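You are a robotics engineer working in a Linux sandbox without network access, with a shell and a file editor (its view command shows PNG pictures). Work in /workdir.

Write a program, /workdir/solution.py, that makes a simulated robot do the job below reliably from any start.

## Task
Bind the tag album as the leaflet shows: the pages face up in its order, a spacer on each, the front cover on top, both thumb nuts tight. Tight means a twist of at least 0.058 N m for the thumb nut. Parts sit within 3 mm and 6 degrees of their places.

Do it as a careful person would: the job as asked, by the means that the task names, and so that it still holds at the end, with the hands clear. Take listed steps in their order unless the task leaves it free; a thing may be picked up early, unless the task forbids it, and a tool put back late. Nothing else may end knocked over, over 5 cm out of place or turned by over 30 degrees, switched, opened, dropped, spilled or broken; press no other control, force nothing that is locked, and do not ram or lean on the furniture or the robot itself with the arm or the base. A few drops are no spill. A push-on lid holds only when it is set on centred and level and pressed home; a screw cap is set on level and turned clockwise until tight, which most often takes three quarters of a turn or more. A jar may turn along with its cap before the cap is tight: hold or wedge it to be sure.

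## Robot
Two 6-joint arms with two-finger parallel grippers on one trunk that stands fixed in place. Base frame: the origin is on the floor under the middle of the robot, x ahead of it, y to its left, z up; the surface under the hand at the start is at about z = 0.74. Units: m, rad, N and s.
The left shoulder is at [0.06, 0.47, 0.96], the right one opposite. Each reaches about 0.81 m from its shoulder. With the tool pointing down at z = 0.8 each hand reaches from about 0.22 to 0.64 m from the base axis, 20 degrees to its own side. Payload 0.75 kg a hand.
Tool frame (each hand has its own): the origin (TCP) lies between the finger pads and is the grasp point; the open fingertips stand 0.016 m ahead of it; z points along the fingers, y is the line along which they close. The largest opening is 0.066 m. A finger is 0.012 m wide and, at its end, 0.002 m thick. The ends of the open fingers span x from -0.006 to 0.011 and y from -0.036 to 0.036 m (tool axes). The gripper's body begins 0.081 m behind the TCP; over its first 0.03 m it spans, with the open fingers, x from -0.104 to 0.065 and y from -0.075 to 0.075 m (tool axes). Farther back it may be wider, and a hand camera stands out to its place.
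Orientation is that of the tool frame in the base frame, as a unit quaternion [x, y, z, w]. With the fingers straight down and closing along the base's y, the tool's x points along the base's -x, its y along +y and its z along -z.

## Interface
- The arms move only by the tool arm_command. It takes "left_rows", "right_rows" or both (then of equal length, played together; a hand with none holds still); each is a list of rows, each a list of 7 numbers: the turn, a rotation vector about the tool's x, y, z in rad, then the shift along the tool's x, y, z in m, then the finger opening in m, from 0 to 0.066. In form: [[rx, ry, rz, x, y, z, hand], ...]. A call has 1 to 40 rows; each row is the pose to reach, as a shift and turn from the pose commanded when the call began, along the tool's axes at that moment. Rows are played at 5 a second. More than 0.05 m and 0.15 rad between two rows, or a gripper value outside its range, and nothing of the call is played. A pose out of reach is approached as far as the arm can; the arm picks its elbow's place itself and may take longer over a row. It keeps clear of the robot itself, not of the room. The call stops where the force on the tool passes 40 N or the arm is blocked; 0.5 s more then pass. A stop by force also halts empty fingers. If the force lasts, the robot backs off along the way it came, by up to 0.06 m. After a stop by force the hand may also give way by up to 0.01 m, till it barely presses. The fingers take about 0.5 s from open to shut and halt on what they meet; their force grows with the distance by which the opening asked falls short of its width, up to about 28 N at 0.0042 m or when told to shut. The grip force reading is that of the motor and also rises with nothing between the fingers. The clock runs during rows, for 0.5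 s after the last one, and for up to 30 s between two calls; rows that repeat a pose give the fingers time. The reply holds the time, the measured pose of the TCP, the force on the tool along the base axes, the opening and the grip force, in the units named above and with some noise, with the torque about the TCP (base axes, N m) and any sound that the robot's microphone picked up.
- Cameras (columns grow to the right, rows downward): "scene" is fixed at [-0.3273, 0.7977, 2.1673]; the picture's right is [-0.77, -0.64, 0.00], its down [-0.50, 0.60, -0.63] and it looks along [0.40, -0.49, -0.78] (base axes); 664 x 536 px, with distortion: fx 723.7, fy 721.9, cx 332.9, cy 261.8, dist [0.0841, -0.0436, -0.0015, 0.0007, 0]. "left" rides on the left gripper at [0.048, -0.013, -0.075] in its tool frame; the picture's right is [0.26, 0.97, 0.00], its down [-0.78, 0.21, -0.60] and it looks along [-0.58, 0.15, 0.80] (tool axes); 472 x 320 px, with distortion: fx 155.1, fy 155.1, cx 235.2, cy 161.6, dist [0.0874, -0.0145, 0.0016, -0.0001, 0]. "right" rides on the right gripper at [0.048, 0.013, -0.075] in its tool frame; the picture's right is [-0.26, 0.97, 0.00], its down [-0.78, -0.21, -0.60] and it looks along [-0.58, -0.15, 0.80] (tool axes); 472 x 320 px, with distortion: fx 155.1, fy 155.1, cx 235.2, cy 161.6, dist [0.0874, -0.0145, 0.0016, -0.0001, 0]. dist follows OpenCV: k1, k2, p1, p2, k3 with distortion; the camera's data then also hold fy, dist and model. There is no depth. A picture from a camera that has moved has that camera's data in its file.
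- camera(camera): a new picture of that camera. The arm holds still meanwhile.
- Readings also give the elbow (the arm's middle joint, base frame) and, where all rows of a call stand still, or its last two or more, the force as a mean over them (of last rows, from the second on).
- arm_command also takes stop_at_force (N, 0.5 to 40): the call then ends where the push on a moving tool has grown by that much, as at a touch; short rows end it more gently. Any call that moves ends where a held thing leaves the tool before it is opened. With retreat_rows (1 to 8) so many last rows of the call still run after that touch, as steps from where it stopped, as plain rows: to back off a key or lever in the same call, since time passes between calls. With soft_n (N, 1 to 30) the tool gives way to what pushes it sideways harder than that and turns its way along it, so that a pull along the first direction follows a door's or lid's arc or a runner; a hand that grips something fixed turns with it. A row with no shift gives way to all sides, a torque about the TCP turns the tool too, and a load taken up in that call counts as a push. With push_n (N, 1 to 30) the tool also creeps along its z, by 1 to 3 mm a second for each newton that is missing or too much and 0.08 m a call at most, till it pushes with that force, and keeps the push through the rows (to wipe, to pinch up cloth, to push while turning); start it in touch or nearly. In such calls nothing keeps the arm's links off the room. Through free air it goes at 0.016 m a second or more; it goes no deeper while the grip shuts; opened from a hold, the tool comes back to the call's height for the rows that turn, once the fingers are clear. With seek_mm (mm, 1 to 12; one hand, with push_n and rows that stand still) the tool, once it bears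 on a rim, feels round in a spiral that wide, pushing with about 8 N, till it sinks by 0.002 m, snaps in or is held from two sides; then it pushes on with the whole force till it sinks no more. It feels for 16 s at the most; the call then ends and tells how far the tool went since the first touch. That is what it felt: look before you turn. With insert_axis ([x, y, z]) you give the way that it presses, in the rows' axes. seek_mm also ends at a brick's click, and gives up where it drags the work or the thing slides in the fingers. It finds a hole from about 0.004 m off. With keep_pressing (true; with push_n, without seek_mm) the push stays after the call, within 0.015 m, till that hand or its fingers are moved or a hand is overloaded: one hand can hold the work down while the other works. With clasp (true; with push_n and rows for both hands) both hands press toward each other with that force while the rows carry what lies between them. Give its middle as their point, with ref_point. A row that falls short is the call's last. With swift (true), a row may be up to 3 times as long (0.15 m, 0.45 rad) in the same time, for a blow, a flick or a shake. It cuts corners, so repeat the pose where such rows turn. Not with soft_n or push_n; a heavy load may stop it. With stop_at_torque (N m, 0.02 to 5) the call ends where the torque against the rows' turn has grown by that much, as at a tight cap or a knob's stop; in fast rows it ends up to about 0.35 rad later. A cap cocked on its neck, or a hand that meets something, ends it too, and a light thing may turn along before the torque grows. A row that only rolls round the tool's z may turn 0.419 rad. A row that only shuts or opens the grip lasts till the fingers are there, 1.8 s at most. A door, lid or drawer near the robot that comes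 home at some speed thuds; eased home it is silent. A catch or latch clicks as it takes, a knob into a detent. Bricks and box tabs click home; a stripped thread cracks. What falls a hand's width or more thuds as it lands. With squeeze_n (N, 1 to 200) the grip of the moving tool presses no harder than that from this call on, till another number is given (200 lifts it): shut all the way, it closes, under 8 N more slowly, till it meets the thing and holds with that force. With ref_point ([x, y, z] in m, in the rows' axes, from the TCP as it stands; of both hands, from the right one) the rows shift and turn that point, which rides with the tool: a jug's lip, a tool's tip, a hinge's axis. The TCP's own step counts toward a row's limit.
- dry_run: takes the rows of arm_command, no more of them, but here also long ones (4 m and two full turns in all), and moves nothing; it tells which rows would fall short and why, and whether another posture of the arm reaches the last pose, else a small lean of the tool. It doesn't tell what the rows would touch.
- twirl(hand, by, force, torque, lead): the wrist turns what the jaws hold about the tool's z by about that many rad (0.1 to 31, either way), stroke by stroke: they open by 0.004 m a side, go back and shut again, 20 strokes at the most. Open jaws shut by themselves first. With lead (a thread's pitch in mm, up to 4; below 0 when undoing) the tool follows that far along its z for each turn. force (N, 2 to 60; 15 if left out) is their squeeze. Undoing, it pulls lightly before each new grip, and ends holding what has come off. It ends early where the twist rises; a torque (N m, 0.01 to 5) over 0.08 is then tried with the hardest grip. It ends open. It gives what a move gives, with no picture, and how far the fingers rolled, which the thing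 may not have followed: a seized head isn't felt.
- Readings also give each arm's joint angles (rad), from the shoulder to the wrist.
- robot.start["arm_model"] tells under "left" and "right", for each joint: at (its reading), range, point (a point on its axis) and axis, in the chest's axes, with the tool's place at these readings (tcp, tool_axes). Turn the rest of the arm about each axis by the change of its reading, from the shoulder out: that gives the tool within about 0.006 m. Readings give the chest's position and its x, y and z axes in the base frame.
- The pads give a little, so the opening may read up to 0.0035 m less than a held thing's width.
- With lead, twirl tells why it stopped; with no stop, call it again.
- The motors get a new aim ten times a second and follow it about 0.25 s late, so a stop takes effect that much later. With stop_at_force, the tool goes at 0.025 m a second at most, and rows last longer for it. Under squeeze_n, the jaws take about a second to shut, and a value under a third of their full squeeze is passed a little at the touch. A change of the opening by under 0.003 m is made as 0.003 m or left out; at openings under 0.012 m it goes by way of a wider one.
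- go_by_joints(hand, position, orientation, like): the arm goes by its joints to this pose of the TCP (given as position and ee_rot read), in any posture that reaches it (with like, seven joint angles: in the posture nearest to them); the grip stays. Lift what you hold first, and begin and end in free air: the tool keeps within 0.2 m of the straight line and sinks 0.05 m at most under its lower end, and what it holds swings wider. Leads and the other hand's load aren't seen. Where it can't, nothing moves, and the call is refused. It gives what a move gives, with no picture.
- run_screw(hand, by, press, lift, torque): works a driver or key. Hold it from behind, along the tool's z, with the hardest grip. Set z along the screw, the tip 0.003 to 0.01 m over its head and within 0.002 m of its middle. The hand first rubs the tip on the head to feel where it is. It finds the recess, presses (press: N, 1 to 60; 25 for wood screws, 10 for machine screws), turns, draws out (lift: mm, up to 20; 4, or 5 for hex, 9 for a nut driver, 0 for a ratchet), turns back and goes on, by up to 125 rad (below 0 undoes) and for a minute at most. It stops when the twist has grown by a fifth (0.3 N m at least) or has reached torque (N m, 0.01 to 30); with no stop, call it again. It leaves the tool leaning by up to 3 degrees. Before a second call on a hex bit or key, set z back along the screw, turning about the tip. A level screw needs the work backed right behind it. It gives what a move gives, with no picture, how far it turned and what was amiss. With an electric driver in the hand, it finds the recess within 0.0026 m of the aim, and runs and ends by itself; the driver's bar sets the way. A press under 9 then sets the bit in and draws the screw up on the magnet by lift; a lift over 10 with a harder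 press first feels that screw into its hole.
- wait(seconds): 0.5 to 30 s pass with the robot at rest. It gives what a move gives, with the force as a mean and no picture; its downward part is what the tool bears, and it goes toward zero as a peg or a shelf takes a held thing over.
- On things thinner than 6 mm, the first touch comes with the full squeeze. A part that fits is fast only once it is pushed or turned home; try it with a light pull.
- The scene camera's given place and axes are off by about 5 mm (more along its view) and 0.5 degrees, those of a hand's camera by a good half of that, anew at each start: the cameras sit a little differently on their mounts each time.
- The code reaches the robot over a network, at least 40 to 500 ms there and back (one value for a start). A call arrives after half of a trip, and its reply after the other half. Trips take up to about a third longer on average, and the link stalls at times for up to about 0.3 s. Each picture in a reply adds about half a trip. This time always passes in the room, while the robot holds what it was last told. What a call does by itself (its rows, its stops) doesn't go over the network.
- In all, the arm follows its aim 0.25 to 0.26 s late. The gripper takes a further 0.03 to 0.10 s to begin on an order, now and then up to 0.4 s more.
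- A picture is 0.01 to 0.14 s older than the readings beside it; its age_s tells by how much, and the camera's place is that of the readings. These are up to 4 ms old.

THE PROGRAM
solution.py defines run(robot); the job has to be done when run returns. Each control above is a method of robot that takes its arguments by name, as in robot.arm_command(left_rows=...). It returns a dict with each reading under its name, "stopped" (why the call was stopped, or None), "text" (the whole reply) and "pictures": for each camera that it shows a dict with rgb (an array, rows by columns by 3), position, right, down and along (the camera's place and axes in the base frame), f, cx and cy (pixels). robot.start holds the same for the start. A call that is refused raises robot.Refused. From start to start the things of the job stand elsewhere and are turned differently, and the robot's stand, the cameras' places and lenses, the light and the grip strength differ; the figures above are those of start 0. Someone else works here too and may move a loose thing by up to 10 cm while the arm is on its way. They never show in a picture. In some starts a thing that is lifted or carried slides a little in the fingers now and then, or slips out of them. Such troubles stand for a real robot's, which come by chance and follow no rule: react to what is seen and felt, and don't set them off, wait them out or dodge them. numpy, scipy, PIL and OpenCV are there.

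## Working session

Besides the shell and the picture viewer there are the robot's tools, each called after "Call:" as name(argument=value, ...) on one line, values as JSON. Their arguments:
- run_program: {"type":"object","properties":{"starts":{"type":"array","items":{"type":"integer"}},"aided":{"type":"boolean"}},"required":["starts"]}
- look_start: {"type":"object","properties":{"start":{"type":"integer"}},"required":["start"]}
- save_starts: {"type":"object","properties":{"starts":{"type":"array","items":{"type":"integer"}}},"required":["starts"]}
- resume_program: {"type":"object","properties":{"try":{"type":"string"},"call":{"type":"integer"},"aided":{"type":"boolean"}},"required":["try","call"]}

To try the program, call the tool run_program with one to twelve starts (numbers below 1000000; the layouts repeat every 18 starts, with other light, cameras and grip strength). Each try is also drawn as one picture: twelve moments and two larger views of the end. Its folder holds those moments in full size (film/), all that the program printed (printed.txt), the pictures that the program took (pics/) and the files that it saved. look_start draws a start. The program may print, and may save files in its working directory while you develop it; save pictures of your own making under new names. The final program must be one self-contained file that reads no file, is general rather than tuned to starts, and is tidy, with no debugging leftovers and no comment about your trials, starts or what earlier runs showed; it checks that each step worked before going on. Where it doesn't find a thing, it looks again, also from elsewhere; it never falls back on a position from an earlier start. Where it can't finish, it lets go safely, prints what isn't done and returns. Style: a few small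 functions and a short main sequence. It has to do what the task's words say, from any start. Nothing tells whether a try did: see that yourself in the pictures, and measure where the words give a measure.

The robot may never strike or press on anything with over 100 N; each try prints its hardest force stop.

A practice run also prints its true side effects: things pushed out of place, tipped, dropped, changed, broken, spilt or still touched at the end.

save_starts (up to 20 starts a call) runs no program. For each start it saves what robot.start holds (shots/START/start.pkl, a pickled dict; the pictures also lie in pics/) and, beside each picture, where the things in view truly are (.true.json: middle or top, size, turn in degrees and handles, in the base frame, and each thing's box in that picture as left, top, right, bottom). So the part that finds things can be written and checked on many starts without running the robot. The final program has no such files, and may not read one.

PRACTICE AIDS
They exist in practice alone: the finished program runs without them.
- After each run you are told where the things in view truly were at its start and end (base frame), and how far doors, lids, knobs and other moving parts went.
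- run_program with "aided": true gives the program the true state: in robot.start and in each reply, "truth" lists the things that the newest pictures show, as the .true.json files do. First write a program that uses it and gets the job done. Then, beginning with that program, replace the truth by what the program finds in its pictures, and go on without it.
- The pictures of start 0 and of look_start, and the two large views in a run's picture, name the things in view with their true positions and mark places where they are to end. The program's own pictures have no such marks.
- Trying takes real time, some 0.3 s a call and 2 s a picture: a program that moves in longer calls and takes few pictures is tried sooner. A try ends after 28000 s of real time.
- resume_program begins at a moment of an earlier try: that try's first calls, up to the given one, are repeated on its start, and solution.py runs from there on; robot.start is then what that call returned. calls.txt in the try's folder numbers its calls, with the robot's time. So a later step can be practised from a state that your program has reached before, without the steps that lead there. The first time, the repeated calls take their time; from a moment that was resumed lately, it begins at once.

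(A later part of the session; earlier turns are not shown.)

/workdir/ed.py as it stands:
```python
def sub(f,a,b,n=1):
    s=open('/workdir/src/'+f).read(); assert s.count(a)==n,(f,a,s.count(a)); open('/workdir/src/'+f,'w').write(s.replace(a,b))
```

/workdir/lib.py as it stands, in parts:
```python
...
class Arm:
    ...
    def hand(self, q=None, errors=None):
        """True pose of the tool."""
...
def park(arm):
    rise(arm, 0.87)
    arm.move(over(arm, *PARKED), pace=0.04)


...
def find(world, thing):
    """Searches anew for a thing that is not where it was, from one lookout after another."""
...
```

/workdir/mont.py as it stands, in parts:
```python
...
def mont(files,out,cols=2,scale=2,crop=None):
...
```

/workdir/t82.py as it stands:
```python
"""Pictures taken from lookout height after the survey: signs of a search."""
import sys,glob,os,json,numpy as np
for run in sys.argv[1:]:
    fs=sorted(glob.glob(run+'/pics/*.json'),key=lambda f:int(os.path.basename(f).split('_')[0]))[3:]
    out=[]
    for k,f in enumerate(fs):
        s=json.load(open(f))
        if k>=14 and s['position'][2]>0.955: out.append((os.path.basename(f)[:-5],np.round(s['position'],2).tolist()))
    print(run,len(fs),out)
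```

Call:
run_program(starts=[810,811,812,813,814,815,816,817,818,819])

```text
start 810: the program ran to its end; ended at 2396 s after 1530 calls; force stops 0; side effects: none; picture: runs/066_start810/film.png
truly, at the start (base frame, m): back cover middle [0.538, 0.015, 0.767], turned -88.0 degrees; album page middle [0.561, 0.307, 0.76], turned -87.0 degrees; spine spacer middle [0.369, 0.165, 0.758], turned -87.0 degrees; album page middle [0.375, -0.33, 0.76], turned -90.0 degrees; spine spacer middle [0.469, 0.171, 0.758], turned -87.0 degrees; album page middle [0.362, 0.295, 0.76], turned -87.0 degrees; spine spacer middle [0.569, 0.177, 0.758], turned -87.0 degrees; album page middle [0.475, -0.33, 0.76], turned -90.0 degrees; spine spacer middle [0.375, -0.2, 0.758], turned -90.0 degrees; album page middle [0.461, 0.301, 0.76], turned -87.0 degrees; spine spacer middle [0.475, -0.2, 0.758], turned -90.0 degrees; front cover middle [0.575, -0.33, 0.757], turned -90.0 degrees; thumb nut middle [0.55, -0.205, 0.755], turned 90.0 degrees; thumb nut middle [0.602, -0.205, 0.755], turned 90.0 degrees; page board middle [0.463, 0.266, 0.748], turned -87.0 degrees; cover board middle [0.475, -0.295, 0.748], turned -90.0 degrees
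truly, at the end (base frame, m): album page middle [0.354, 0.046, 0.746], turned 83.0 degrees; album page middle [0.352, 0.046, 0.754], turned 84.0 degrees; album page middle [0.353, 0.046, 0.761], turned 83.0 degrees; album page middle [0.352, 0.046, 0.769], turned 83.0 degrees; album page middle [0.354, 0.046, 0.776], turned 82.0 degrees; front cover middle [0.352, 0.046, 0.782], turned 83.0 degrees; thumb nut middle [0.33, -0.008, 0.79], turned 128.0 degrees; thumb nut middle [0.363, -0.012, 0.79], turned 83.0 degrees; cover board middle [0.475, -0.295, 0.748], turned -90.0 degrees; page board middle [0.464, 0.268, 0.748], turned -87.0 degrees; tea towel middle [0.675, 0.517, 0.761], its own corners [[0.557, 0.588, 0.747], [0.557, 0.432, 0.759], [0.793, 0.446, 0.747], [0.792, 0.587, 0.747]], 32% lying open; linen tray middle [0.675, 0.515, 0.76], turned -90.0 degrees

start 811: the program ran to its end; ended at 2185 s after 1642 calls; force stops 0; side effects: none; picture: runs/066_start811/film.png
truly, at the start (base frame, m): back cover middle [0.42, 0.038, 0.767], turned -112.0 degrees; album page middle [0.514, 0.354, 0.76], turned -73.0 degrees; spine spacer middle [0.36, 0.172, 0.758], turned -73.0 degrees; album page middle [0.335, -0.282, 0.76], turned -88.0 degrees; spine spacer middle [0.456, 0.201, 0.758], turned -73.0 degrees; album page middle [0.322, 0.297, 0.76], turned -73.0 degrees; spine spacer middle [0.551, 0.23, 0.758], turned -73.0 degrees; album page middle [0.435, -0.279, 0.76], turned -88.0 degrees; spine spacer middle [0.331, -0.152, 0.758], turned -88.0 degrees; album page middle [0.418, 0.326, 0.76], turned -73.0 degrees; spine spacer middle [0.431, -0.149, 0.758], turned -88.0 degrees; front cover middle [0.535, -0.276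, 0.757], turned -88.0 degrees; thumb nut middle [0.499, -0.145, 0.755], turned -128.0 degrees; thumb nut middle [0.545, -0.132, 0.755], turned -131.0 degrees; cover board middle [0.434, -0.244, 0.748], turned -88.0 degrees; page board middle [0.428, 0.292, 0.748], turned -73.0 degrees
truly, at the end (base frame, m): album page middle [0.305, 0.063, 0.746], turned 82.0 degrees; album page middle [0.302, 0.064, 0.754], turned 84.0 degrees; album page middle [0.303, 0.064, 0.761], turned 84.0 degrees; spine spacer middle [0.296, 0.007, 0.763], turned -96.0 degrees; album page middle [0.302, 0.064, 0.769], turned 84.0 degrees; album page middle [0.302, 0.064, 0.776], turned 84.0 degrees; front cover middle [0.303, 0.065, 0.781], turned 83.0 degrees; thumb nut middle [0.28, 0.01, 0.79], turned 84.0 degrees; thumb nut middle [0.314, 0.005, 0.79], turned -110.0 degrees; page board middle [0.428, 0.292, 0.748], turned -73.0 degrees; cover board middle [0.434, -0.244, 0.748], turned -88.0 degrees; tea towel middle [0.626, 0.567, 0.761], its own corners [[0.507, 0.638, 0.747], [0.507, 0.482, 0.759], [0.743, 0.496, 0.747], [0.743, 0.637, 0.747]], 32% lying open; linen tray middle [0.625, 0.565, 0.76], turned -90.0 degrees

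start 812: the program ran to its end; ended at 2824 s after 1839 calls; force stops 0; side effects: none; picture: runs/066_start812/film.png
truly, at the start (base frame, m): back cover middle [0.443, 0.029, 0.767], turned -83.0 degrees; album page middle [0.545, 0.314, 0.76], turned -103.0 degrees; spine spacer middle [0.32, 0.233, 0.758], turned -103.0 degrees; album page middle [0.325, -0.28, 0.76], turned -90.0 degrees; spine spacer middle [0.418, 0.21, 0.758], turned -103.0 degrees; album page middle [0.35, 0.36, 0.76], turned -103.0 degrees; spine spacer middle [0.515, 0.187, 0.758], turned -103.0 degrees; album page middle [0.425, -0.28, 0.76], turned -90.0 degrees; spine spacer middle [0.325, -0.15, 0.758], turned -90.0 degrees; album page middle [0.447, 0.337, 0.76], turned -103.0 degrees; spine spacer middle [0.425, -0.15, 0.758], turned -90.0 degrees; front cover middle [0.525, -0.28, 0.757], turned -90.0 degrees; thumb nut middle [0.517, -0.141, 0.755], turned -164.0 degrees; thumb nut middle [0.552, -0.155, 0.755], turned 90.0 degrees; cover board middle [0.425, -0.245, 0.748], turned -90.0 degrees; page board middle [0.439, 0.303, 0.748], turned -103.0 degrees
truly, at the end (base frame, m): back cover middle [0.287, 0.066, 0.767], turned 72.0 degrees; album page middle [0.286, 0.066, 0.746], turned 72.0 degrees; album page middle [0.286, 0.066, 0.754], turned 73.0 degrees; album page middle [0.284, 0.066, 0.761], turned 74.0 degrees; album page middle [0.286, 0.066, 0.769], turned 73.0 degrees; spine spacer middle [0.268, 0.011, 0.763], turned 74.0 degrees; album page middle [0.285, 0.066, 0.776], turned 73.0 degrees; spine spacer middle [0.268, 0.012, 0.777], turned -108.0 degrees; front cover middle [0.285, 0.066, 0.781], turned 73.0 degrees; thumb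 nut middle [0.253, 0.017, 0.79], turned 20.0 degrees; thumb nut middle [0.285, 0.006, 0.79], turned -5.0 degrees; page board middle [0.439, 0.303, 0.748], turned -103.0 degrees; cover board middle [0.425, -0.245, 0.748], turned -90.0 degrees; tea towel middle [0.626, 0.567, 0.761], its own corners [[0.507, 0.638, 0.747], [0.507, 0.482, 0.759], [0.743, 0.496, 0.747], [0.743, 0.637, 0.747]], 32% lying open; linen tray middle [0.625, 0.565, 0.76], turned -90.0 degrees

start 813: the program ran to its end; ended at 2225 s after 1503 calls; force stops 0; side effects: none; picture: runs/066_start813/film.png
truly, at the start (base frame, m): back cover middle [0.43, 0.043, 0.767], turned -86.0 degrees; album page middle [0.511, 0.348, 0.76], turned -87.0 degrees; spine spacer middle [0.319, 0.207, 0.758], turned -87.0 degrees; album page middle [0.325, -0.28, 0.76], turned -90.0 degrees; spine spacer middle [0.419, 0.212, 0.758], turned -87.0 degrees; album page middle [0.312, 0.337, 0.76], turned -87.0 degrees; spine spacer middle [0.519, 0.218, 0.758], turned -87.0 degrees; album page middle [0.425, -0.28, 0.76], turned -90.0 degrees; spine spacer middle [0.325, -0.15, 0.758], turned -90.0 degrees; album page middle [0.412, 0.342, 0.76], turned -87.0 degrees; spine spacer middle [0.425, -0.15, 0.758], turned -90.0 degrees; front cover middle [0.525, -0.28, 0.757], turned -90.0 degrees; thumb nut middle [0.5, -0.155, 0.755], turned 90.0 degrees; thumb nut middle [0.551, -0.17, 0.755], turned -83.0 degrees; cover board middle [0.425, -0.245, 0.748], turned -90.0 degrees; page board middle [0.414, 0.307, 0.748], turned -87.0 degrees
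truly, at the end (base frame, m): back cover middle [0.31, 0.016, 0.767], turned 83.0 degrees; album page middle [0.308, 0.016, 0.746], turned 85.0 degrees; album page middle [0.309, 0.016, 0.754], turned 85.0 degrees; album page middle [0.308, 0.016, 0.761], turned 84.0 degrees; album page middle [0.309, 0.016, 0.769], turned 84.0 degrees; album page middle [0.308, 0.016, 0.776], turned 84.0 degrees; front cover middle [0.308, 0.016, 0.781], turned 84.0 degrees; thumb nut middle [0.286, -0.038, 0.79], turned -94.0 degrees; thumb nut middle [0.319, -0.043, 0.79], turned -86.0 degrees; page board middle [0.414, 0.307, 0.748], turned -87.0 degrees; cover board middle [0.425, -0.245, 0.748], turned -90.0 degrees; tea towel middle [0.626, 0.567, 0.761], its own corners [[0.507, 0.638, 0.747], [0.507, 0.482, 0.759], [0.743, 0.496, 0.747], [0.743, 0.637, 0.747]], 32% lying open; linen tray middle [0.625, 0.565, 0.76], turned -90.0 degrees

start 814: the program ran to its end; ended at 2232 s after 1438 calls; force stops 0; side effects: none; picture: runs/066_start814/film.png
truly, at the start (base frame, m): back cover middle [0.362, -0.002, 0.767], turned -89.0 degrees; album page middle [0.49, 0.298, 0.76], turned -90.0 degrees; spine spacer middle [0.29, 0.168, 0.758], turned -90.0 degrees; album page middle [0.298, -0.337, 0.76], turned -86.0 degrees; spine spacer middle [0.39, 0.168, 0.758], turned -90.0 degrees; album page middle [0.29, 0.298, 0.76], turned -90.0 degrees; spine spacer middle [0.49, 0.168, 0.758], turned -90.0 degrees; album page middle [0.398, -0.33, 0.76], turned -86.0 degrees; spine spacer middle [0.289, -0.208, 0.758], turned -86.0 degrees; album page middle [0.39, 0.298, 0.76], turned -90.0 degrees; spine spacer middle [0.388, -0.2, 0.758],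 turned -86.0 degrees; front cover middle [0.498, -0.322, 0.757], turned -86.0 degrees; thumb nut middle [0.479, -0.187, 0.755], turned -111.0 degrees; thumb nut middle [0.515, -0.196, 0.755], turned 94.0 degrees; page board middle [0.39, 0.263, 0.748], turned -90.0 degrees; cover board middle [0.395, -0.295, 0.748], turned -86.0 degrees
truly, at the end (base frame, m): back cover middle [0.319, 0.047, 0.767], turned 72.0 degrees; album page middle [0.319, 0.046, 0.746], turned 72.0 degrees; album page middle [0.318, 0.047, 0.754], turned 74.0 degrees; album page middle [0.318, 0.047, 0.761], turned 73.0 degrees; album page middle [0.317, 0.047, 0.769], turned 73.0 degrees; album page middle [0.319, 0.047, 0.776], turned 71.0 degrees; front cover middle [0.318, 0.047, 0.782], turned 72.0 degrees; thumb nut middle [0.317, -0.013, 0.79], turned -117.0 degrees; thumb nut middle [0.285, -0.002, 0.79], turned 120.0 degrees; cover board middle [0.395, -0.295, 0.748], turned -86.0 degrees; page board middle [0.39, 0.263, 0.748], turned -90.0 degrees; tea towel middle [0.576, 0.517, 0.761], its own corners [[0.457, 0.588, 0.747], [0.457, 0.432, 0.759], [0.693, 0.446, 0.747], [0.693, 0.587, 0.747]], 32% lying open; linen tray middle [0.575, 0.515, 0.76], turned -90.0 degrees

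start 815: the program ran to its end; ended at 2382 s after 1566 calls; force stops 0; side effects: none; picture: runs/066_start815/film.png
truly, at the start (base frame, m): back cover middle [0.51, -0.022, 0.767], turned 19.0 degrees; album page middle [0.61, 0.304, 0.76], turned -91.0 degrees; spine spacer middle [0.407, 0.178, 0.758], turned -91.0 degrees; album page middle [0.375, -0.33, 0.76], turned -90.0 degrees; spine spacer middle [0.507, 0.176, 0.758], turned -91.0 degrees; album page middle [0.41, 0.308, 0.76], turned -91.0 degrees; spine spacer middle [0.607, 0.174, 0.758], turned -91.0 degrees; album page middle [0.475, -0.33, 0.76], turned -90.0 degrees; spine spacer middle [0.375, -0.2, 0.758], turned -90.0 degrees; album page middle [0.51, 0.306, 0.76], turned -91.0 degrees; spine spacer middle [0.475, -0.2, 0.758], turned -90.0 degrees; front cover middle [0.575, -0.33, 0.757], turned -90.0 degrees; thumb nut middle [0.55, -0.205, 0.755], turned 90.0 degrees; thumb nut middle [0.602, -0.205, 0.755], turned 90.0 degrees; cover board middle [0.475, -0.295, 0.748], turned -90.0 degrees; page board middle [0.509, 0.271, 0.748], turned -91.0 degrees
truly, at the end (base frame, m): front cover middle [0.359, 0.044, 0.782], turned 74.0 degrees; thumb nut middle [0.36, -0.017, 0.79], turned 148.0 degrees; thumb nut middle [0.328, -0.007, 0.79], turned 148.0 degrees; cover board middle [0.475, -0.295, 0.748], turned -90.0 degrees; page board middle [0.509, 0.271, 0.748], turned -91.0 degrees; tea towel middle [0.676, 0.517, 0.761], its own corners [[0.557, 0.588, 0.747], [0.557, 0.432, 0.759], [0.793, 0.446, 0.747], [0.793, 0.587, 0.747]], 32% lying open; linen tray middle [0.675, 0.515, 0.76], turned -90.0 degrees

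start 816: the program ran to its end; ended at 2416 s after 1538 calls; force stops 0; side effects: none; picture: runs/066_start816/film.png
truly, at the start (base frame, m): back cover middle [0.512, -0.055, 0.767], turned -58.0 degrees; album page middle [0.599, 0.259, 0.76], turned -86.0 degrees; spine spacer middle [0.409, 0.116, 0.758], turned -86.0 degrees; album page middle [0.375, -0.377, 0.76], turned -89.0 degrees; spine spacer middle [0.509, 0.123, 0.758], turned -86.0 degrees; album page middle [0.4, 0.246, 0.76], turned -86.0 degrees; spine spacer middle [0.608, 0.13, 0.758], turned -86.0 degrees; album page middle [0.475, -0.376, 0.76], turned -89.0 degrees; spine spacer middle [0.373, -0.247, 0.758], turned -89.0 degrees; album page middle [0.5, 0.252, 0.76], turned -86.0 degrees; spine spacer middle [0.473, -0.246, 0.758], turned -89.0 degrees; front cover middle [0.575, -0.375, 0.757], turned -89.0 degrees; thumb nut middle [0.548, -0.25, 0.755], turned 91.0 degrees; thumb nut middle [0.607, -0.27, 0.755], turned -147.0 degrees; page board middle [0.502, 0.218, 0.748], turned -86.0 degrees; cover board middle [0.474, -0.341, 0.748], turned -89.0 degrees
truly, at the end (base frame, m): back cover middle [0.379, 0.021, 0.767], turned 79.0 degrees; album page middle [0.38, 0.02, 0.746], turned 79.0 degrees; spine spacer middle [0.367, -0.035, 0.755], turned -101.0 degrees; album page middle [0.378, 0.021, 0.754], turned 79.0 degrees; album page middle [0.377, 0.021, 0.761], turned 80.0 degrees; album page middle [0.378, 0.02, 0.769], turned 79.0 degrees; album page middle [0.379, 0.021, 0.776], turned 78.0 degrees; spine spacer middle [0.368, -0.035, 0.748], turned 79.0 degrees; front cover middle [0.379, 0.021, 0.782], turned 78.0 degrees; thumb nut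 middle [0.385, -0.039, 0.79], turned 125.0 degrees; thumb nut middle [0.351, -0.032, 0.79], turned -131.0 degrees; cover board middle [0.474, -0.341, 0.748], turned -89.0 degrees; page board middle [0.516, 0.226, 0.748], turned -85.0 degrees; tea towel middle [0.675, 0.467, 0.761], its own corners [[0.557, 0.538, 0.747], [0.557, 0.382, 0.759], [0.793, 0.396, 0.747], [0.792, 0.537, 0.747]], 32% lying open; linen tray middle [0.675, 0.465, 0.76], turned -90.0 degrees

start 817: the program ran to its end; ended at 2642 s after 1885 calls; force stops 0; side effects: none; picture: runs/066_start817/film.png
truly, at the start (base frame, m): back cover middle [0.452, 0.043, 0.767], turned -121.0 degrees; album page middle [0.531, 0.348, 0.76], turned -78.0 degrees; spine spacer middle [0.361, 0.18, 0.758], turned -78.0 degrees; album page middle [0.326, -0.269, 0.76], turned -93.0 degrees; spine spacer middle [0.459, 0.2, 0.758], turned -78.0 degrees; album page middle [0.335, 0.307, 0.76], turned -78.0 degrees; spine spacer middle [0.557, 0.22, 0.758], turned -78.0 degrees; album page middle [0.426, -0.274, 0.76], turned -93.0 degrees; spine spacer middle [0.332, -0.139, 0.758], turned -93.0 degrees; album page middle [0.433, 0.327, 0.76], turned -78.0 degrees; spine spacer middle [0.432, -0.144, 0.758], turned -93.0 degrees; front cover middle [0.526, -0.278, 0.757], turned -93.0 degrees; thumb nut middle [0.521, -0.151, 0.755], turned 151.0 degrees; thumb nut middle [0.558, -0.155, 0.755], turned 87.0 degrees; cover board middle [0.427, -0.239, 0.748], turned -93.0 degrees; page board middle [0.44, 0.293, 0.748], turned -78.0 degrees
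truly, at the end (base frame, m): back cover middle [0.328, 0.03, 0.767], turned 88.0 degrees; album page middle [0.327, 0.031, 0.746], turned 88.0 degrees; album page middle [0.327, 0.031, 0.754], turned 89.0 degrees; album page middle [0.326, 0.03, 0.761], turned 90.0 degrees; album page middle [0.327, 0.03, 0.769], turned 89.0 degrees; album page middle [0.327, 0.03, 0.776], turned 89.0 degrees; front cover middle [0.327, 0.03, 0.781], turned 88.0 degrees; thumb nut middle [0.309, -0.026, 0.79], turned -24.0 degrees; thumb nut middle [0.343, -0.027, 0.79], turned -66.0 degrees; page board middle [0.44, 0.293, 0.748], turned -78.0 degrees; cover board middle [0.427, -0.239, 0.748], turned -93.0 degrees; tea towel middle [0.626, 0.567, 0.761], its own corners [[0.507, 0.638, 0.747], [0.507, 0.482, 0.759], [0.743, 0.496, 0.747], [0.743, 0.637, 0.747]], 32% lying open; linen tray middle [0.625, 0.565, 0.76], turned -90.0 degrees; leaflet middle [0.728, 0.105, 0.873], turned -91.0 degrees

start 818: the program ran to its end; ended at 2706 s after 1577 calls; force stops 0; side effects: none; picture: runs/066_start818/film.png
truly, at the start (base frame, m): back cover middle [0.519, -0.009, 0.767], turned -76.0 degrees; album page middle [0.577, 0.288, 0.76], turned -88.0 degrees; spine spacer middle [0.382, 0.151, 0.758], turned -88.0 degrees; album page middle [0.375, -0.33, 0.76], turned -90.0 degrees; spine spacer middle [0.482, 0.154, 0.758], turned -88.0 degrees; album page middle [0.378, 0.281, 0.76], turned -88.0 degrees; spine spacer middle [0.582, 0.158, 0.758], turned -88.0 degrees; album page middle [0.475, -0.33, 0.76], turned -90.0 degrees; spine spacer middle [0.375, -0.2, 0.758], turned -90.0 degrees; album page middle [0.478, 0.284, 0.76], turned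 -88.0 degrees; spine spacer middle [0.475, -0.2, 0.758], turned -90.0 degrees; front cover middle [0.575, -0.33, 0.757], turned -90.0 degrees; thumb nut middle [0.55, -0.205, 0.755], turned 90.0 degrees; thumb nut middle [0.602, -0.205, 0.755], turned 90.0 degrees; cover board middle [0.475, -0.295, 0.748], turned -90.0 degrees; page board middle [0.479, 0.249, 0.748], turned -88.0 degrees
truly, at the end (base frame, m): back cover middle [0.366, 0.033, 0.767], turned 81.0 degrees; album page middle [0.367, 0.033, 0.746], turned 82.0 degrees; spine spacer middle [0.357, -0.023, 0.748], turned -98.0 degrees; album page middle [0.366, 0.033, 0.754], turned 82.0 degrees; album page middle [0.365, 0.033, 0.761], turned 82.0 degrees; album page middle [0.365, 0.033, 0.769], turned 82.0 degrees; album page middle [0.367, 0.033, 0.776], turned 81.0 degrees; front cover middle [0.365, 0.033, 0.781], turned 82.0 degrees; thumb nut middle [0.341, -0.02, 0.79], turned -79.0 degrees; thumb nut middle [0.375, -0.025, 0.79], turned 93.0 degrees; cover board middle [0.475, -0.295, 0.748], turned -90.0 degrees; page board middle [0.48, 0.253, 0.748], turned -89.0 degrees; tea towel middle [0.676, 0.517, 0.761], its own corners [[0.557, 0.588, 0.747], [0.557, 0.432, 0.759], [0.793, 0.446, 0.747], [0.793, 0.587, 0.747]], 32% lying open; linen tray middle [0.675, 0.515, 0.76], turned -90.0 degrees

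start 819: the program ran to its end; ended at 2411 s after 1665 calls; force stops 0; side effects: none; picture: runs/066_start819/film.png
truly, at the start (base frame, m): back cover middle [0.423, -0.061, 0.767], turned -99.0 degrees; album page middle [0.507, 0.239, 0.76], turned -91.0 degrees; spine spacer middle [0.304, 0.113, 0.758], turned -91.0 degrees; album page middle [0.3, -0.385, 0.76], turned -87.0 degrees; spine spacer middle [0.404, 0.111, 0.758], turned -91.0 degrees; album page middle [0.307, 0.243, 0.76], turned -91.0 degrees; spine spacer middle [0.504, 0.109, 0.758], turned -91.0 degrees; album page middle [0.4, -0.38, 0.76], turned -87.0 degrees; spine spacer middle [0.293, -0.256, 0.758], turned -87.0 degrees; album page middle [0.407, 0.241, 0.76], turned -91.0 degrees; spine spacer middle [0.393, -0.25, 0.758], turned -87.0 degrees; front cover middle [0.5, -0.375, 0.757], turned -87.0 degrees; thumb nut middle [0.468, -0.251, 0.755], turned 93.0 degrees; thumb nut middle [0.52, -0.248, 0.755], turned 93.0 degrees; page board middle [0.406, 0.206, 0.748], turned -91.0 degrees; cover board middle [0.398, -0.345, 0.748], turned -87.0 degrees
truly, at the end (base frame, m): back cover middle [0.294, -0.003, 0.767], turned 96.0 degrees; album page middle [0.292, -0.003, 0.746], turned 97.0 degrees; album page middle [0.292, -0.003, 0.754], turned 98.0 degrees; album page middle [0.291, -0.003, 0.761], turned 98.0 degrees; album page middle [0.292, -0.003, 0.769], turned 97.0 degrees; album page middle [0.292, -0.003, 0.776], turned 97.0 degrees; front cover middle [0.293, -0.003, 0.781], turned 96.0 degrees; thumb nut middle [0.283, -0.061, 0.79], turned 26.0 degrees; thumb nut middle [0.316, -0.057, 0.79], turned 21.0 degrees; cover board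 middle [0.398, -0.345, 0.748], turned -87.0 degrees; page board middle [0.414, 0.218, 0.748], turned -93.0 degrees; tea towel middle [0.575, 0.467, 0.761], its own corners [[0.457, 0.538, 0.747], [0.457, 0.382, 0.759], [0.693, 0.396, 0.747], [0.692, 0.537, 0.747]], 32% lying open; linen tray middle [0.575, 0.465, 0.76], turned -90.0 degrees; leaflet middle [0.712, -0.142, 0.873], turned -82.0 degrees
```

```bash
cd /workdir; cmp solution.py final_063.py && echo unchanged; rm final_066.py; cat runs/066_*/printed.txt; python3 t82.py runs/066_*; grep -n -A24 "^def tighten" src/*.py
```

```text
unchanged
runs/066_start810 190 []
runs/066_start811 194 [('1026_right', [0.41, -0.13, 0.99])]
runs/066_start812 215 [('630_right', [0.46, -0.14, 0.98])]
runs/066_start813 179 []
runs/066_start814 173 []
runs/066_start815 197 []
runs/066_start816 188 []
runs/066_start817 220 []
runs/066_start818 186 []
runs/066_start819 190 []
src/h_bind.py:237:def tighten(world, y):
src/h_bind.py-238-    """One hand keeps the album from turning while the other screws down the nut on a post."""
src/h_bind.py-239-    album, helper, worker, angle = world.album, world.helper, world.worker, None
src/h_bind.py-240-    if not inspect(world, worker):
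src/h_bind.py-241-        find(world, album)
src/h_bind.py-242-    lay_out(world)
src/h_bind.py-243-    if fence(world, helper):
src/h_bind.py-244-        worker.grip = 0.027
src/h_bind.py-245-        if close_in(world, worker, album, on_nut(y, -STROKE / 2), (0.06, 0.022)):
src/h_bind.py-246-            worker.relax(); probe(worker, 0, True)
src/h_bind.py-247-            angle = screw_down(world, y)
src/h_bind.py-248-        rise(worker, 0.86)
src/h_bind.py-249-        for shift in ((0.006, -0.012, 0.004), (0.02, 0, 0.02)):
src/h_bind.py-250-            helper.move(pose(carry(flat(yaw=heading(album.pose)), np.array(shift))) @ helper.hand())
src/h_bind.py-251-    park(helper)
src/h_bind.py-252-    note('tighten', y, angle)
src/h_bind.py-253-    return angle
src/h_bind.py-254-
src/h_bind.py-255-
src/h_bind.py-256-def fasten(world, nut):
src/h_bind.py-257-    y = world.bare[0]
src/h_bind.py-258-    for _ in range(6):
src/h_bind.py-259-        if y in world.bare:
src/h_bind.py-260-            put_on(world, nut, y, POST + 0.007)
src/h_bind.py-261-            world.bare.remove(y)
```

```bash
cd /workdir && python3 - <<'E' && sh mk.sh && python3 build.py && diff final_063.py final.py
from ed import sub
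sub('h_bind.py','''@ helper.hand())
    park(helper)
''','''@ helper.hand())
    else:
        find(world, album)
    park(helper)
''')
E
stat -c '%y %n' runs/066_start81[09]/film.png runs/065_start80[09]/film.png
python3 - <<'E'
import glob,os
from mont import mont
fs=[]
for run,n in (('811',1026),('812',630)):
    a=sorted(glob.glob(f'runs/066_start{run}/pics/*.png'),key=lambda f:int(os.path.basename(f).split('_')[0]))
    i=[int(os.path.basename(f).split('_')[0]) for f in a].index(n)
    fs+=a[i-3:i+1]
mont(fs,'v/a.png',4,0.75)
E
```

```text
1287 lines
1235a1236,1237
>     else:
>         find(world, album)
1970-01-01 00:00:00.000000000 +0000 runs/066_start810/film.png
1970-01-01 00:00:00.000000000 +0000 runs/066_start819/film.png
1970-01-01 00:00:00.000000000 +0000 runs/065_start800/film.png
1970-01-01 00:00:00.000000000 +0000 runs/065_start809/film.png
```

View /workdir/v/a.png

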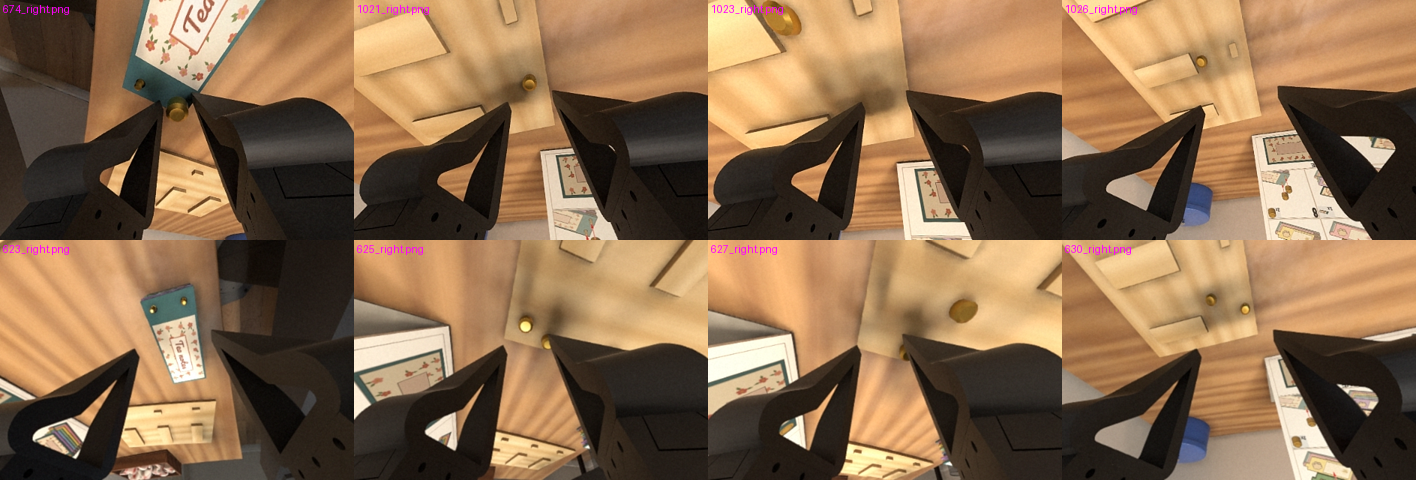

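```bash
cd /workdir && cp final.py solution.py && cp final.py final_067.py && python3 -c "import solution; print(solution.run)" && diff final_063.py solution.py
```

```text
<function run at 0x7f0493634180>
1235a1236,1237
>     else:
>         find(world, album)
```

Call:
run_program(starts=[820,821,822,823,824,825,826,827,828,829])

```text
start 820: the program ran to its end; ended at 2932 s after 1637 calls; force stops 0; side effects: none; picture: runs/067_start820/film.png
truly, at the start (base frame, m): back cover middle [0.507, 0.055, 0.767], turned -123.0 degrees; album page middle [0.592, 0.336, 0.76], turned -88.0 degrees; spine spacer middle [0.397, 0.199, 0.758], turned -88.0 degrees; album page middle [0.375, -0.28, 0.76], turned -90.0 degrees; spine spacer middle [0.496, 0.203, 0.758], turned -88.0 degrees; album page middle [0.392, 0.329, 0.76], turned -88.0 degrees; spine spacer middle [0.596, 0.206, 0.758], turned -88.0 degrees; album page middle [0.475, -0.28, 0.76], turned -90.0 degrees; spine spacer middle [0.375, -0.15, 0.758], turned -90.0 degrees; album page middle [0.492, 0.332, 0.76], turned -88.0 degrees; spine spacer middle [0.475, -0.15, 0.758], turned -90.0 degrees; front cover middle [0.575, -0.28, 0.757], turned -90.0 degrees; thumb nut middle [0.566, -0.143, 0.755], turned 25.0 degrees; thumb nut middle [0.618, -0.148, 0.755], turned -80.0 degrees; page board middle [0.493, 0.297, 0.748], turned -88.0 degrees; cover board middle [0.475, -0.245, 0.748], turned -90.0 degrees
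truly, at the end (base frame, m): back cover middle [0.373, 0.051, 0.767], turned 71.0 degrees; album page middle [0.371, 0.052, 0.746], turned 72.0 degrees; album page middle [0.371, 0.051, 0.754], turned 72.0 degrees; album page middle [0.371, 0.052, 0.761], turned 72.0 degrees; album page middle [0.371, 0.052, 0.769], turned 72.0 degrees; album page middle [0.372, 0.052, 0.776], turned 71.0 degrees; front cover middle [0.372, 0.052, 0.781], turned 71.0 degrees; thumb nut middle [0.37, -0.008, 0.79], turned -143.0 degrees; thumb nut middle [0.338, 0.003, 0.79], turned -107.0 degrees; page board middle [0.494, 0.297, 0.748], turned -88.0 degrees; cover board middle [0.475, -0.245, 0.748], turned -90.0 degrees; tea towel middle [0.676, 0.567, 0.761], its own corners [[0.557, 0.638, 0.747], [0.557, 0.482, 0.759], [0.793, 0.496, 0.747], [0.793, 0.637, 0.747]], 32% lying open; linen tray middle [0.675, 0.565, 0.76], turned -90.0 degrees

start 821: the program ran to its end; ended at 2483 s after 1633 calls; force stops 0; side effects: none; picture: runs/067_start821/film.png
truly, at the start (base frame, m): back cover middle [0.383, 0.011, 0.767], turned -100.0 degrees; album page middle [0.491, 0.297, 0.76], turned -87.0 degrees; spine spacer middle [0.297, 0.158, 0.758], turned -87.0 degrees; album page middle [0.28, -0.321, 0.76], turned -90.0 degrees; spine spacer middle [0.397, 0.162, 0.758], turned -87.0 degrees; album page middle [0.291, 0.287, 0.76], turned -87.0 degrees; spine spacer middle [0.497, 0.167, 0.758], turned -87.0 degrees; album page middle [0.38, -0.322, 0.76], turned -90.0 degrees; spine spacer middle [0.281, -0.191, 0.758], turned -90.0 degrees; album page middle [0.391, 0.292, 0.76], turned -87.0 degrees; spine spacer middle [0.381, -0.192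, 0.758], turned -90.0 degrees; front cover middle [0.48, -0.322, 0.757], turned -90.0 degrees; thumb nut middle [0.456, -0.197, 0.755], turned 90.0 degrees; thumb nut middle [0.511, -0.188, 0.755], turned -141.0 degrees; page board middle [0.392, 0.257, 0.748], turned -87.0 degrees; cover board middle [0.381, -0.287, 0.748], turned -90.0 degrees
truly, at the end (base frame, m): album page middle [0.314, 0.033, 0.746], turned 66.0 degrees; album page middle [0.315, 0.033, 0.754], turned 66.0 degrees; album page middle [0.314, 0.033, 0.761], turned 66.0 degrees; album page middle [0.313, 0.034, 0.769], turned 66.0 degrees; album page middle [0.314, 0.033, 0.776], turned 65.0 degrees; front cover middle [0.315, 0.033, 0.781], turned 65.0 degrees; thumb nut middle [0.306, -0.026, 0.79], turned 17.0 degrees; thumb nut middle [0.275, -0.011, 0.79], turned 25.0 degrees; cover board middle [0.381, -0.287, 0.748], turned -90.0 degrees; page board middle [0.392, 0.257, 0.748], turned -87.0 degrees; tea towel middle [0.576, 0.517, 0.761], its own corners [[0.457, 0.588, 0.747], [0.457, 0.432, 0.759], [0.693, 0.446, 0.747], [0.693, 0.587, 0.747]], 32% lying open; linen tray middle [0.575, 0.515, 0.76], turned -90.0 degrees

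start 822: the program ran to its end; ended at 2427 s after 1503 calls; force stops 0; side effects: none; picture: runs/067_start822/film.png
truly, at the start (base frame, m): back cover middle [0.403, 0.025, 0.767], turned -22.0 degrees; album page middle [0.541, 0.34, 0.76], turned -95.0 degrees; spine spacer middle [0.331, 0.228, 0.758], turned -95.0 degrees; album page middle [0.344, -0.274, 0.76], turned -94.0 degrees; spine spacer middle [0.431, 0.219, 0.758], turned -95.0 degrees; album page middle [0.342, 0.357, 0.76], turned -95.0 degrees; spine spacer middle [0.53, 0.211, 0.758], turned -95.0 degrees; album page middle [0.443, -0.28, 0.76], turned -94.0 degrees; spine spacer middle [0.352, -0.144, 0.758], turned -94.0 degrees; album page middle [0.442, 0.349, 0.76], turned -95.0 degrees; spine spacer middle [0.451, -0.15, 0.758], turned -94.0 degrees; front cover middle [0.543, -0.286, 0.757], turned -94.0 degrees; thumb nut middle [0.526, -0.16, 0.755], turned 86.0 degrees; thumb nut middle [0.593, -0.144, 0.755], turned -90.0 degrees; cover board middle [0.445, -0.245, 0.748], turned -94.0 degrees; page board middle [0.439, 0.314, 0.748], turned -95.0 degrees
truly, at the end (base frame, m): back cover middle [0.321, 0.04, 0.767], turned 75.0 degrees; album page middle [0.319, 0.04, 0.761], turned 76.0 degrees; album page middle [0.32, 0.04, 0.776], turned 76.0 degrees; front cover middle [0.321, 0.04, 0.781], turned 75.0 degrees; thumb nut middle [0.323, -0.019, 0.79], turned 89.0 degrees; thumb nut middle [0.29, -0.011, 0.79], turned 85.0 degrees; page board middle [0.439, 0.314, 0.748], turned -95.0 degrees; cover board middle [0.445, -0.245, 0.748], turned -94.0 degrees; tea towel middle [0.626, 0.567, 0.761], its own corners [[0.507, 0.638, 0.747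], [0.507, 0.482, 0.759], [0.743, 0.496, 0.747], [0.743, 0.637, 0.747]], 32% lying open; linen tray middle [0.625, 0.565, 0.76], turned -90.0 degrees

start 823: the program ran to its end; ended at 2060 s after 1488 calls; force stops 0; side effects: none; picture: runs/067_start823/film.png
truly, at the start (base frame, m): back cover middle [0.488, -0.025, 0.767], turned 173.0 degrees; album page middle [0.526, 0.291, 0.76], turned -91.0 degrees; spine spacer middle [0.323, 0.166, 0.758], turned -91.0 degrees; album page middle [0.325, -0.33, 0.76], turned -90.0 degrees; spine spacer middle [0.423, 0.163, 0.758], turned -91.0 degrees; album page middle [0.326, 0.296, 0.76], turned -91.0 degrees; spine spacer middle [0.523, 0.161, 0.758], turned -91.0 degrees; album page middle [0.425, -0.33, 0.76], turned -90.0 degrees; spine spacer middle [0.325, -0.2, 0.758], turned -90.0 degrees; album page middle [0.426, 0.293, 0.76], turned -91.0 degrees; spine spacer middle [0.425, -0.2, 0.758], turned -90.0 degrees; front cover middle [0.525, -0.33, 0.757], turned -90.0 degrees; thumb nut middle [0.516, -0.191, 0.755], turned 89.0 degrees; thumb nut middle [0.552, -0.205, 0.755], turned 90.0 degrees; cover board middle [0.425, -0.295, 0.748], turned -90.0 degrees; page board middle [0.425, 0.258, 0.748], turned -91.0 degrees
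truly, at the end (base frame, m): album page middle [0.313, 0.043, 0.754], turned 68.0 degrees; album page middle [0.314, 0.043, 0.761], turned 68.0 degrees; album page middle [0.313, 0.043, 0.769], turned 68.0 degrees; album page middle [0.314, 0.043, 0.776], turned 67.0 degrees; front cover middle [0.314, 0.044, 0.781], turned 67.0 degrees; thumb nut middle [0.277, -0.003, 0.79], turned 98.0 degrees; thumb nut middle [0.308, -0.016, 0.79], turned 50.0 degrees; cover board middle [0.425, -0.295, 0.748], turned -90.0 degrees; page board middle [0.426, 0.26, 0.748], turned -92.0 degrees; tea towel middle [0.625, 0.517, 0.761], its own corners [[0.507, 0.588, 0.747], [0.507, 0.432, 0.759], [0.743, 0.446, 0.747], [0.742, 0.587, 0.747]], 32% lying open; linen tray middle [0.625, 0.515, 0.76], turned -90.0 degrees

start 824: the program ran to its end; ended at 2065 s after 1465 calls; force stops 0; side effects: none; picture: runs/067_start824/film.png
truly, at the start (base frame, m): back cover middle [0.486, 0.064, 0.767], turned -108.0 degrees; album page middle [0.528, 0.344, 0.76], turned -87.0 degrees; spine spacer middle [0.336, 0.202, 0.758], turned -87.0 degrees; album page middle [0.345, -0.283, 0.76], turned -84.0 degrees; spine spacer middle [0.436, 0.208, 0.758], turned -87.0 degrees; album page middle [0.329, 0.332, 0.76], turned -87.0 degrees; spine spacer middle [0.536, 0.214, 0.758], turned -87.0 degrees; album page middle [0.445, -0.273, 0.76], turned -84.0 degrees; spine spacer middle [0.332, -0.154, 0.758], turned -84.0 degrees; album page middle [0.428, 0.338, 0.76], turned -87.0 degrees; spine spacer middle [0.431, -0.143, 0.758], turned -84.0 degrees; front cover middle [0.544, -0.262, 0.757], turned -84.0 degrees; thumb nut middle [0.528, -0.15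, 0.755], turned -73.0 degrees; thumb nut middle [0.558, -0.135, 0.755], turned 96.0 degrees; page board middle [0.43, 0.303, 0.748], turned -87.0 degrees; cover board middle [0.441, -0.238, 0.748], turned -84.0 degrees
truly, at the end (base frame, m): back cover middle [0.322, 0.042, 0.767], turned 66.0 degrees; album page middle [0.322, 0.041, 0.746], turned 66.0 degrees; album page middle [0.32, 0.042, 0.754], turned 67.0 degrees; spine spacer middle [0.298, -0.01, 0.763], turned -113.0 degrees; album page middle [0.32, 0.042, 0.761], turned 67.0 degrees; album page middle [0.321, 0.042, 0.769], turned 67.0 degrees; spine spacer middle [0.298, -0.01, 0.778], turned 65.0 degrees; album page middle [0.321, 0.042, 0.776], turned 66.0 degrees; spine spacer middle [0.298, -0.01, 0.77], turned 66.0 degrees; front cover middle [0.322, 0.042, 0.781], turned 66.0 degrees; thumb nut middle [0.314, -0.017, 0.79], turned -115.0 degrees; thumb nut middle [0.283, -0.004, 0.79], turned 106.0 degrees; page board middle [0.43, 0.303, 0.748], turned -87.0 degrees; cover board middle [0.441, -0.238, 0.748], turned -84.0 degrees; tea towel middle [0.625, 0.567, 0.761], its own corners [[0.507, 0.638, 0.747], [0.507, 0.482, 0.759], [0.743, 0.496, 0.747], [0.742, 0.637, 0.747]], 32% lying open; linen tray middle [0.625, 0.565, 0.76], turned -90.0 degrees

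start 825: the program ran to its end; ended at 2337 s after 1545 calls; force stops 0; side effects: none; picture: runs/067_start825/film.png
truly, at the start (base frame, m): back cover middle [0.533, -0.037, 0.767], turned 54.0 degrees; album page middle [0.598, 0.273, 0.76], turned -99.0 degrees; spine spacer middle [0.38, 0.175, 0.758], turned -99.0 degrees; album page middle [0.375, -0.33, 0.76], turned -90.0 degrees; spine spacer middle [0.479, 0.16, 0.758], turned -99.0 degrees; album page middle [0.4, 0.303, 0.76], turned -99.0 degrees; spine spacer middle [0.578, 0.144, 0.758], turned -99.0 degrees; album page middle [0.475, -0.33, 0.76], turned -90.0 degrees; spine spacer middle [0.375, -0.2, 0.758], turned -90.0 degrees; album page middle [0.499, 0.288, 0.76], turned -99.0 degrees; spine spacer middle [0.475, -0.2, 0.758], turned -90.0 degrees; front cover middle [0.575, -0.33, 0.757], turned -90.0 degrees; thumb nut middle [0.55, -0.205, 0.755], turned 90.0 degrees; thumb nut middle [0.602, -0.205, 0.755], turned 90.0 degrees; page board middle [0.493, 0.254, 0.748], turned -99.0 degrees; cover board middle [0.475, -0.295, 0.748], turned -90.0 degrees
truly, at the end (base frame, m): back cover middle [0.371, 0.039, 0.767], turned 65.0 degrees; album page middle [0.371, 0.038, 0.746], turned 65.0 degrees; album page middle [0.371, 0.039, 0.754], turned 66.0 degrees; album page middle [0.369, 0.04, 0.761], turned 67.0 degrees; album page middle [0.369, 0.04, 0.769], turned 66.0 degrees; album page middle [0.369, 0.04, 0.776], turned 66.0 degrees; front cover middle [0.37, 0.04, 0.781], turned 65.0 degrees; thumb nut middle [0.362, -0.02, 0.79], turned 54.0 degrees; thumb nut middle [0.331, -0.005, 0.79], turned -57.0 degrees; cover board middle [0.475,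 -0.295, 0.748], turned -90.0 degrees; page board middle [0.493, 0.254, 0.748], turned -99.0 degrees; tea towel middle [0.676, 0.517, 0.761], its own corners [[0.557, 0.588, 0.747], [0.557, 0.432, 0.759], [0.793, 0.446, 0.747], [0.793, 0.587, 0.747]], 32% lying open; linen tray middle [0.675, 0.515, 0.76], turned -90.0 degrees

start 826: the program ran to its end; ended at 2478 s after 1664 calls; force stops 0; side effects: none; picture: runs/067_start826/film.png
truly, at the start (base frame, m): back cover middle [0.504, 0.061, 0.767], turned 65.0 degrees; album page middle [0.573, 0.338, 0.76], turned -87.0 degrees; spine spacer middle [0.381, 0.197, 0.758], turned -87.0 degrees; album page middle [0.388, -0.274, 0.76], turned -93.0 degrees; spine spacer middle [0.481, 0.202, 0.758], turned -87.0 degrees; album page middle [0.374, 0.326, 0.76], turned -87.0 degrees; spine spacer middle [0.581, 0.208, 0.758], turned -87.0 degrees; album page middle [0.488, -0.279, 0.76], turned -93.0 degrees; spine spacer middle [0.395, -0.144, 0.758], turned -93.0 degrees; album page middle [0.474, 0.332, 0.76], turned -87.0 degrees; spine spacer middle [0.495, -0.149, 0.758], turned -93.0 degrees; front cover middle [0.588, -0.284, 0.757], turned -93.0 degrees; thumb nut middle [0.559, -0.147, 0.755], turned -122.0 degrees; thumb nut middle [0.602, -0.167, 0.755], turned -33.0 degrees; page board middle [0.476, 0.297, 0.748], turned -87.0 degrees; cover board middle [0.49, -0.244, 0.748], turned -93.0 degrees
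truly, at the end (base frame, m): back cover middle [0.369, 0.043, 0.767], turned 64.0 degrees; album page middle [0.368, 0.044, 0.746], turned 65.0 degrees; album page middle [0.367, 0.044, 0.754], turned 66.0 degrees; album page middle [0.367, 0.044, 0.761], turned 66.0 degrees; album page middle [0.366, 0.044, 0.769], turned 66.0 degrees; album page middle [0.368, 0.044, 0.776], turned 65.0 degrees; front cover middle [0.367, 0.044, 0.782], turned 65.0 degrees; thumb nut middle [0.359, -0.015, 0.79], turned 141.0 degrees; thumb nut middle [0.329, -0.001, 0.79], turned -11.0 degrees; page board middle [0.475, 0.297, 0.748], turned -87.0 degrees; cover board middle [0.488, -0.245, 0.748], turned -93.0 degrees; tea towel middle [0.675, 0.567, 0.761], its own corners [[0.557, 0.638, 0.747], [0.557, 0.482, 0.759], [0.793, 0.496, 0.747], [0.792, 0.637, 0.747]], 32% lying open; linen tray middle [0.675, 0.565, 0.76], turned -90.0 degrees

start 827: the program ran to its end; ended at 2458 s after 1629 calls; force stops 0; side effects: none; picture: runs/067_start827/film.png
truly, at the start (base frame, m): back cover middle [0.444, 0.0, 0.767], turned 96.0 degrees; album page middle [0.511, 0.362, 0.76], turned -77.0 degrees; spine spacer middle [0.347, 0.189, 0.758], turned -77.0 degrees; album page middle [0.34, -0.281, 0.76], turned -85.0 degrees; spine spacer middle [0.444, 0.213, 0.758], turned -77.0 degrees; album page middle [0.317, 0.316, 0.76], turned -77.0 degrees; spine spacer middle [0.541, 0.236, 0.758], turned -77.0 degrees; album page middle [0.439, -0.272, 0.76], turned -85.0 degrees; spine spacer middle [0.328, -0.152, 0.758], turned -85.0 degrees; album page middle [0.414, 0.339, 0.76], turned -77.0 degrees; spine spacer middle [0.428, -0.143, 0.758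], turned -85.0 degrees; front cover middle [0.539, -0.263, 0.757], turned -85.0 degrees; thumb nut middle [0.503, -0.141, 0.755], turned 95.0 degrees; thumb nut middle [0.545, -0.156, 0.755], turned 1.0 degrees; page board middle [0.422, 0.305, 0.748], turned -77.0 degrees; cover board middle [0.436, -0.237, 0.748], turned -85.0 degrees
truly, at the end (base frame, m): back cover middle [0.315, 0.051, 0.767], turned 68.0 degrees; album page middle [0.314, 0.052, 0.746], turned 68.0 degrees; album page middle [0.313, 0.052, 0.754], turned 70.0 degrees; album page middle [0.313, 0.052, 0.761], turned 70.0 degrees; album page middle [0.312, 0.052, 0.769], turned 70.0 degrees; album page middle [0.313, 0.052, 0.776], turned 69.0 degrees; front cover middle [0.313, 0.052, 0.781], turned 69.0 degrees; thumb nut middle [0.278, 0.005, 0.79], turned -95.0 degrees; thumb nut middle [0.309, -0.008, 0.79], turned 16.0 degrees; page board middle [0.422, 0.305, 0.748], turned -77.0 degrees; cover board middle [0.436, -0.237, 0.748], turned -85.0 degrees; tea towel middle [0.625, 0.567, 0.761], its own corners [[0.507, 0.638, 0.747], [0.507, 0.482, 0.759], [0.743, 0.496, 0.747], [0.742, 0.637, 0.747]], 32% lying open; linen tray middle [0.625, 0.565, 0.76], turned -90.0 degrees

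start 828: the program ran to its end; ended at 2114 s after 1606 calls; force stops 0; side effects: none; picture: runs/067_start828/film.png
truly, at the start (base frame, m): back cover middle [0.538, 0.015, 0.767], turned -88.0 degrees; album page middle [0.561, 0.307, 0.76], turned -87.0 degrees; spine spacer middle [0.369, 0.165, 0.758], turned -87.0 degrees; album page middle [0.375, -0.33, 0.76], turned -90.0 degrees; spine spacer middle [0.469, 0.171, 0.758], turned -87.0 degrees; album page middle [0.362, 0.295, 0.76], turned -87.0 degrees; spine spacer middle [0.569, 0.177, 0.758], turned -87.0 degrees; album page middle [0.475, -0.33, 0.76], turned -90.0 degrees; spine spacer middle [0.375, -0.2, 0.758], turned -90.0 degrees; album page middle [0.462, 0.301, 0.76], turned -87.0 degrees; spine spacer middle [0.475, -0.2, 0.758], turned -90.0 degrees; front cover middle [0.575, -0.33, 0.757], turned -90.0 degrees; thumb nut middle [0.55, -0.205, 0.755], turned 90.0 degrees; thumb nut middle [0.602, -0.205, 0.755], turned 90.0 degrees; page board middle [0.464, 0.266, 0.748], turned -87.0 degrees; cover board middle [0.475, -0.295, 0.748], turned -90.0 degrees
truly, at the end (base frame, m): back cover middle [0.368, 0.025, 0.767], turned 68.0 degrees; album page middle [0.367, 0.025, 0.746], turned 68.0 degrees; album page middle [0.366, 0.024, 0.754], turned 69.0 degrees; album page middle [0.366, 0.024, 0.761], turned 69.0 degrees; album page middle [0.367, 0.025, 0.769], turned 69.0 degrees; album page middle [0.368, 0.025, 0.776], turned 68.0 degrees; front cover middle [0.367, 0.025, 0.781], turned 67.0 degrees; thumb nut middle [0.362, -0.035, 0.79], turned 47.0 degrees; thumb nut middle [0.33, -0.022, 0.79], turned -113.0 degrees; cover board middle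 [0.475, -0.295, 0.748], turned -90.0 degrees; page board middle [0.464, 0.266, 0.748], turned -87.0 degrees; tea towel middle [0.676, 0.517, 0.761], its own corners [[0.557, 0.588, 0.747], [0.557, 0.432, 0.759], [0.793, 0.446, 0.747], [0.793, 0.587, 0.747]], 32% lying open; linen tray middle [0.675, 0.515, 0.76], turned -90.0 degrees

start 829: the program ran to its end; ended at 2615 s after 1585 calls; force stops 0; side effects: none; picture: runs/067_start829/film.png
truly, at the start (base frame, m): back cover middle [0.42, 0.038, 0.767], turned -112.0 degrees; album page middle [0.514, 0.354, 0.76], turned -73.0 degrees; spine spacer middle [0.36, 0.172, 0.758], turned -73.0 degrees; album page middle [0.335, -0.282, 0.76], turned -88.0 degrees; spine spacer middle [0.456, 0.201, 0.758], turned -73.0 degrees; album page middle [0.322, 0.297, 0.76], turned -73.0 degrees; spine spacer middle [0.551, 0.23, 0.758], turned -73.0 degrees; album page middle [0.435, -0.279, 0.76], turned -88.0 degrees; spine spacer middle [0.331, -0.152, 0.758], turned -88.0 degrees; album page middle [0.418, 0.326, 0.76], turned -73.0 degrees; spine spacer middle [0.431, -0.149, 0.758], turned -88.0 degrees; front cover middle [0.535, -0.276, 0.757], turned -88.0 degrees; thumb nut middle [0.499, -0.145, 0.755], turned -128.0 degrees; thumb nut middle [0.545, -0.132, 0.755], turned -131.0 degrees; page board middle [0.428, 0.292, 0.748], turned -73.0 degrees; cover board middle [0.434, -0.244, 0.748], turned -88.0 degrees
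truly, at the end (base frame, m): back cover middle [0.296, 0.059, 0.767], turned 68.0 degrees; album page middle [0.296, 0.058, 0.746], turned 68.0 degrees; album page middle [0.295, 0.059, 0.754], turned 69.0 degrees; album page middle [0.295, 0.059, 0.761], turned 68.0 degrees; album page middle [0.294, 0.06, 0.769], turned 69.0 degrees; album page middle [0.296, 0.059, 0.776], turned 68.0 degrees; front cover middle [0.295, 0.059, 0.781], turned 68.0 degrees; thumb nut middle [0.259, 0.012, 0.79], turned -131.0 degrees; thumb nut middle [0.29, 0.0, 0.79], turned 23.0 degrees; page board middle [0.428, 0.292, 0.748], turned -73.0 degrees; cover board middle [0.434, -0.244, 0.748], turned -88.0 degrees; tea towel middle [0.626, 0.567, 0.761], its own corners [[0.507, 0.638, 0.747], [0.507, 0.482, 0.759], [0.743, 0.496, 0.747], [0.743, 0.637, 0.747]], 32% lying open; linen tray middle [0.625, 0.565, 0.76], turned -90.0 degrees
```

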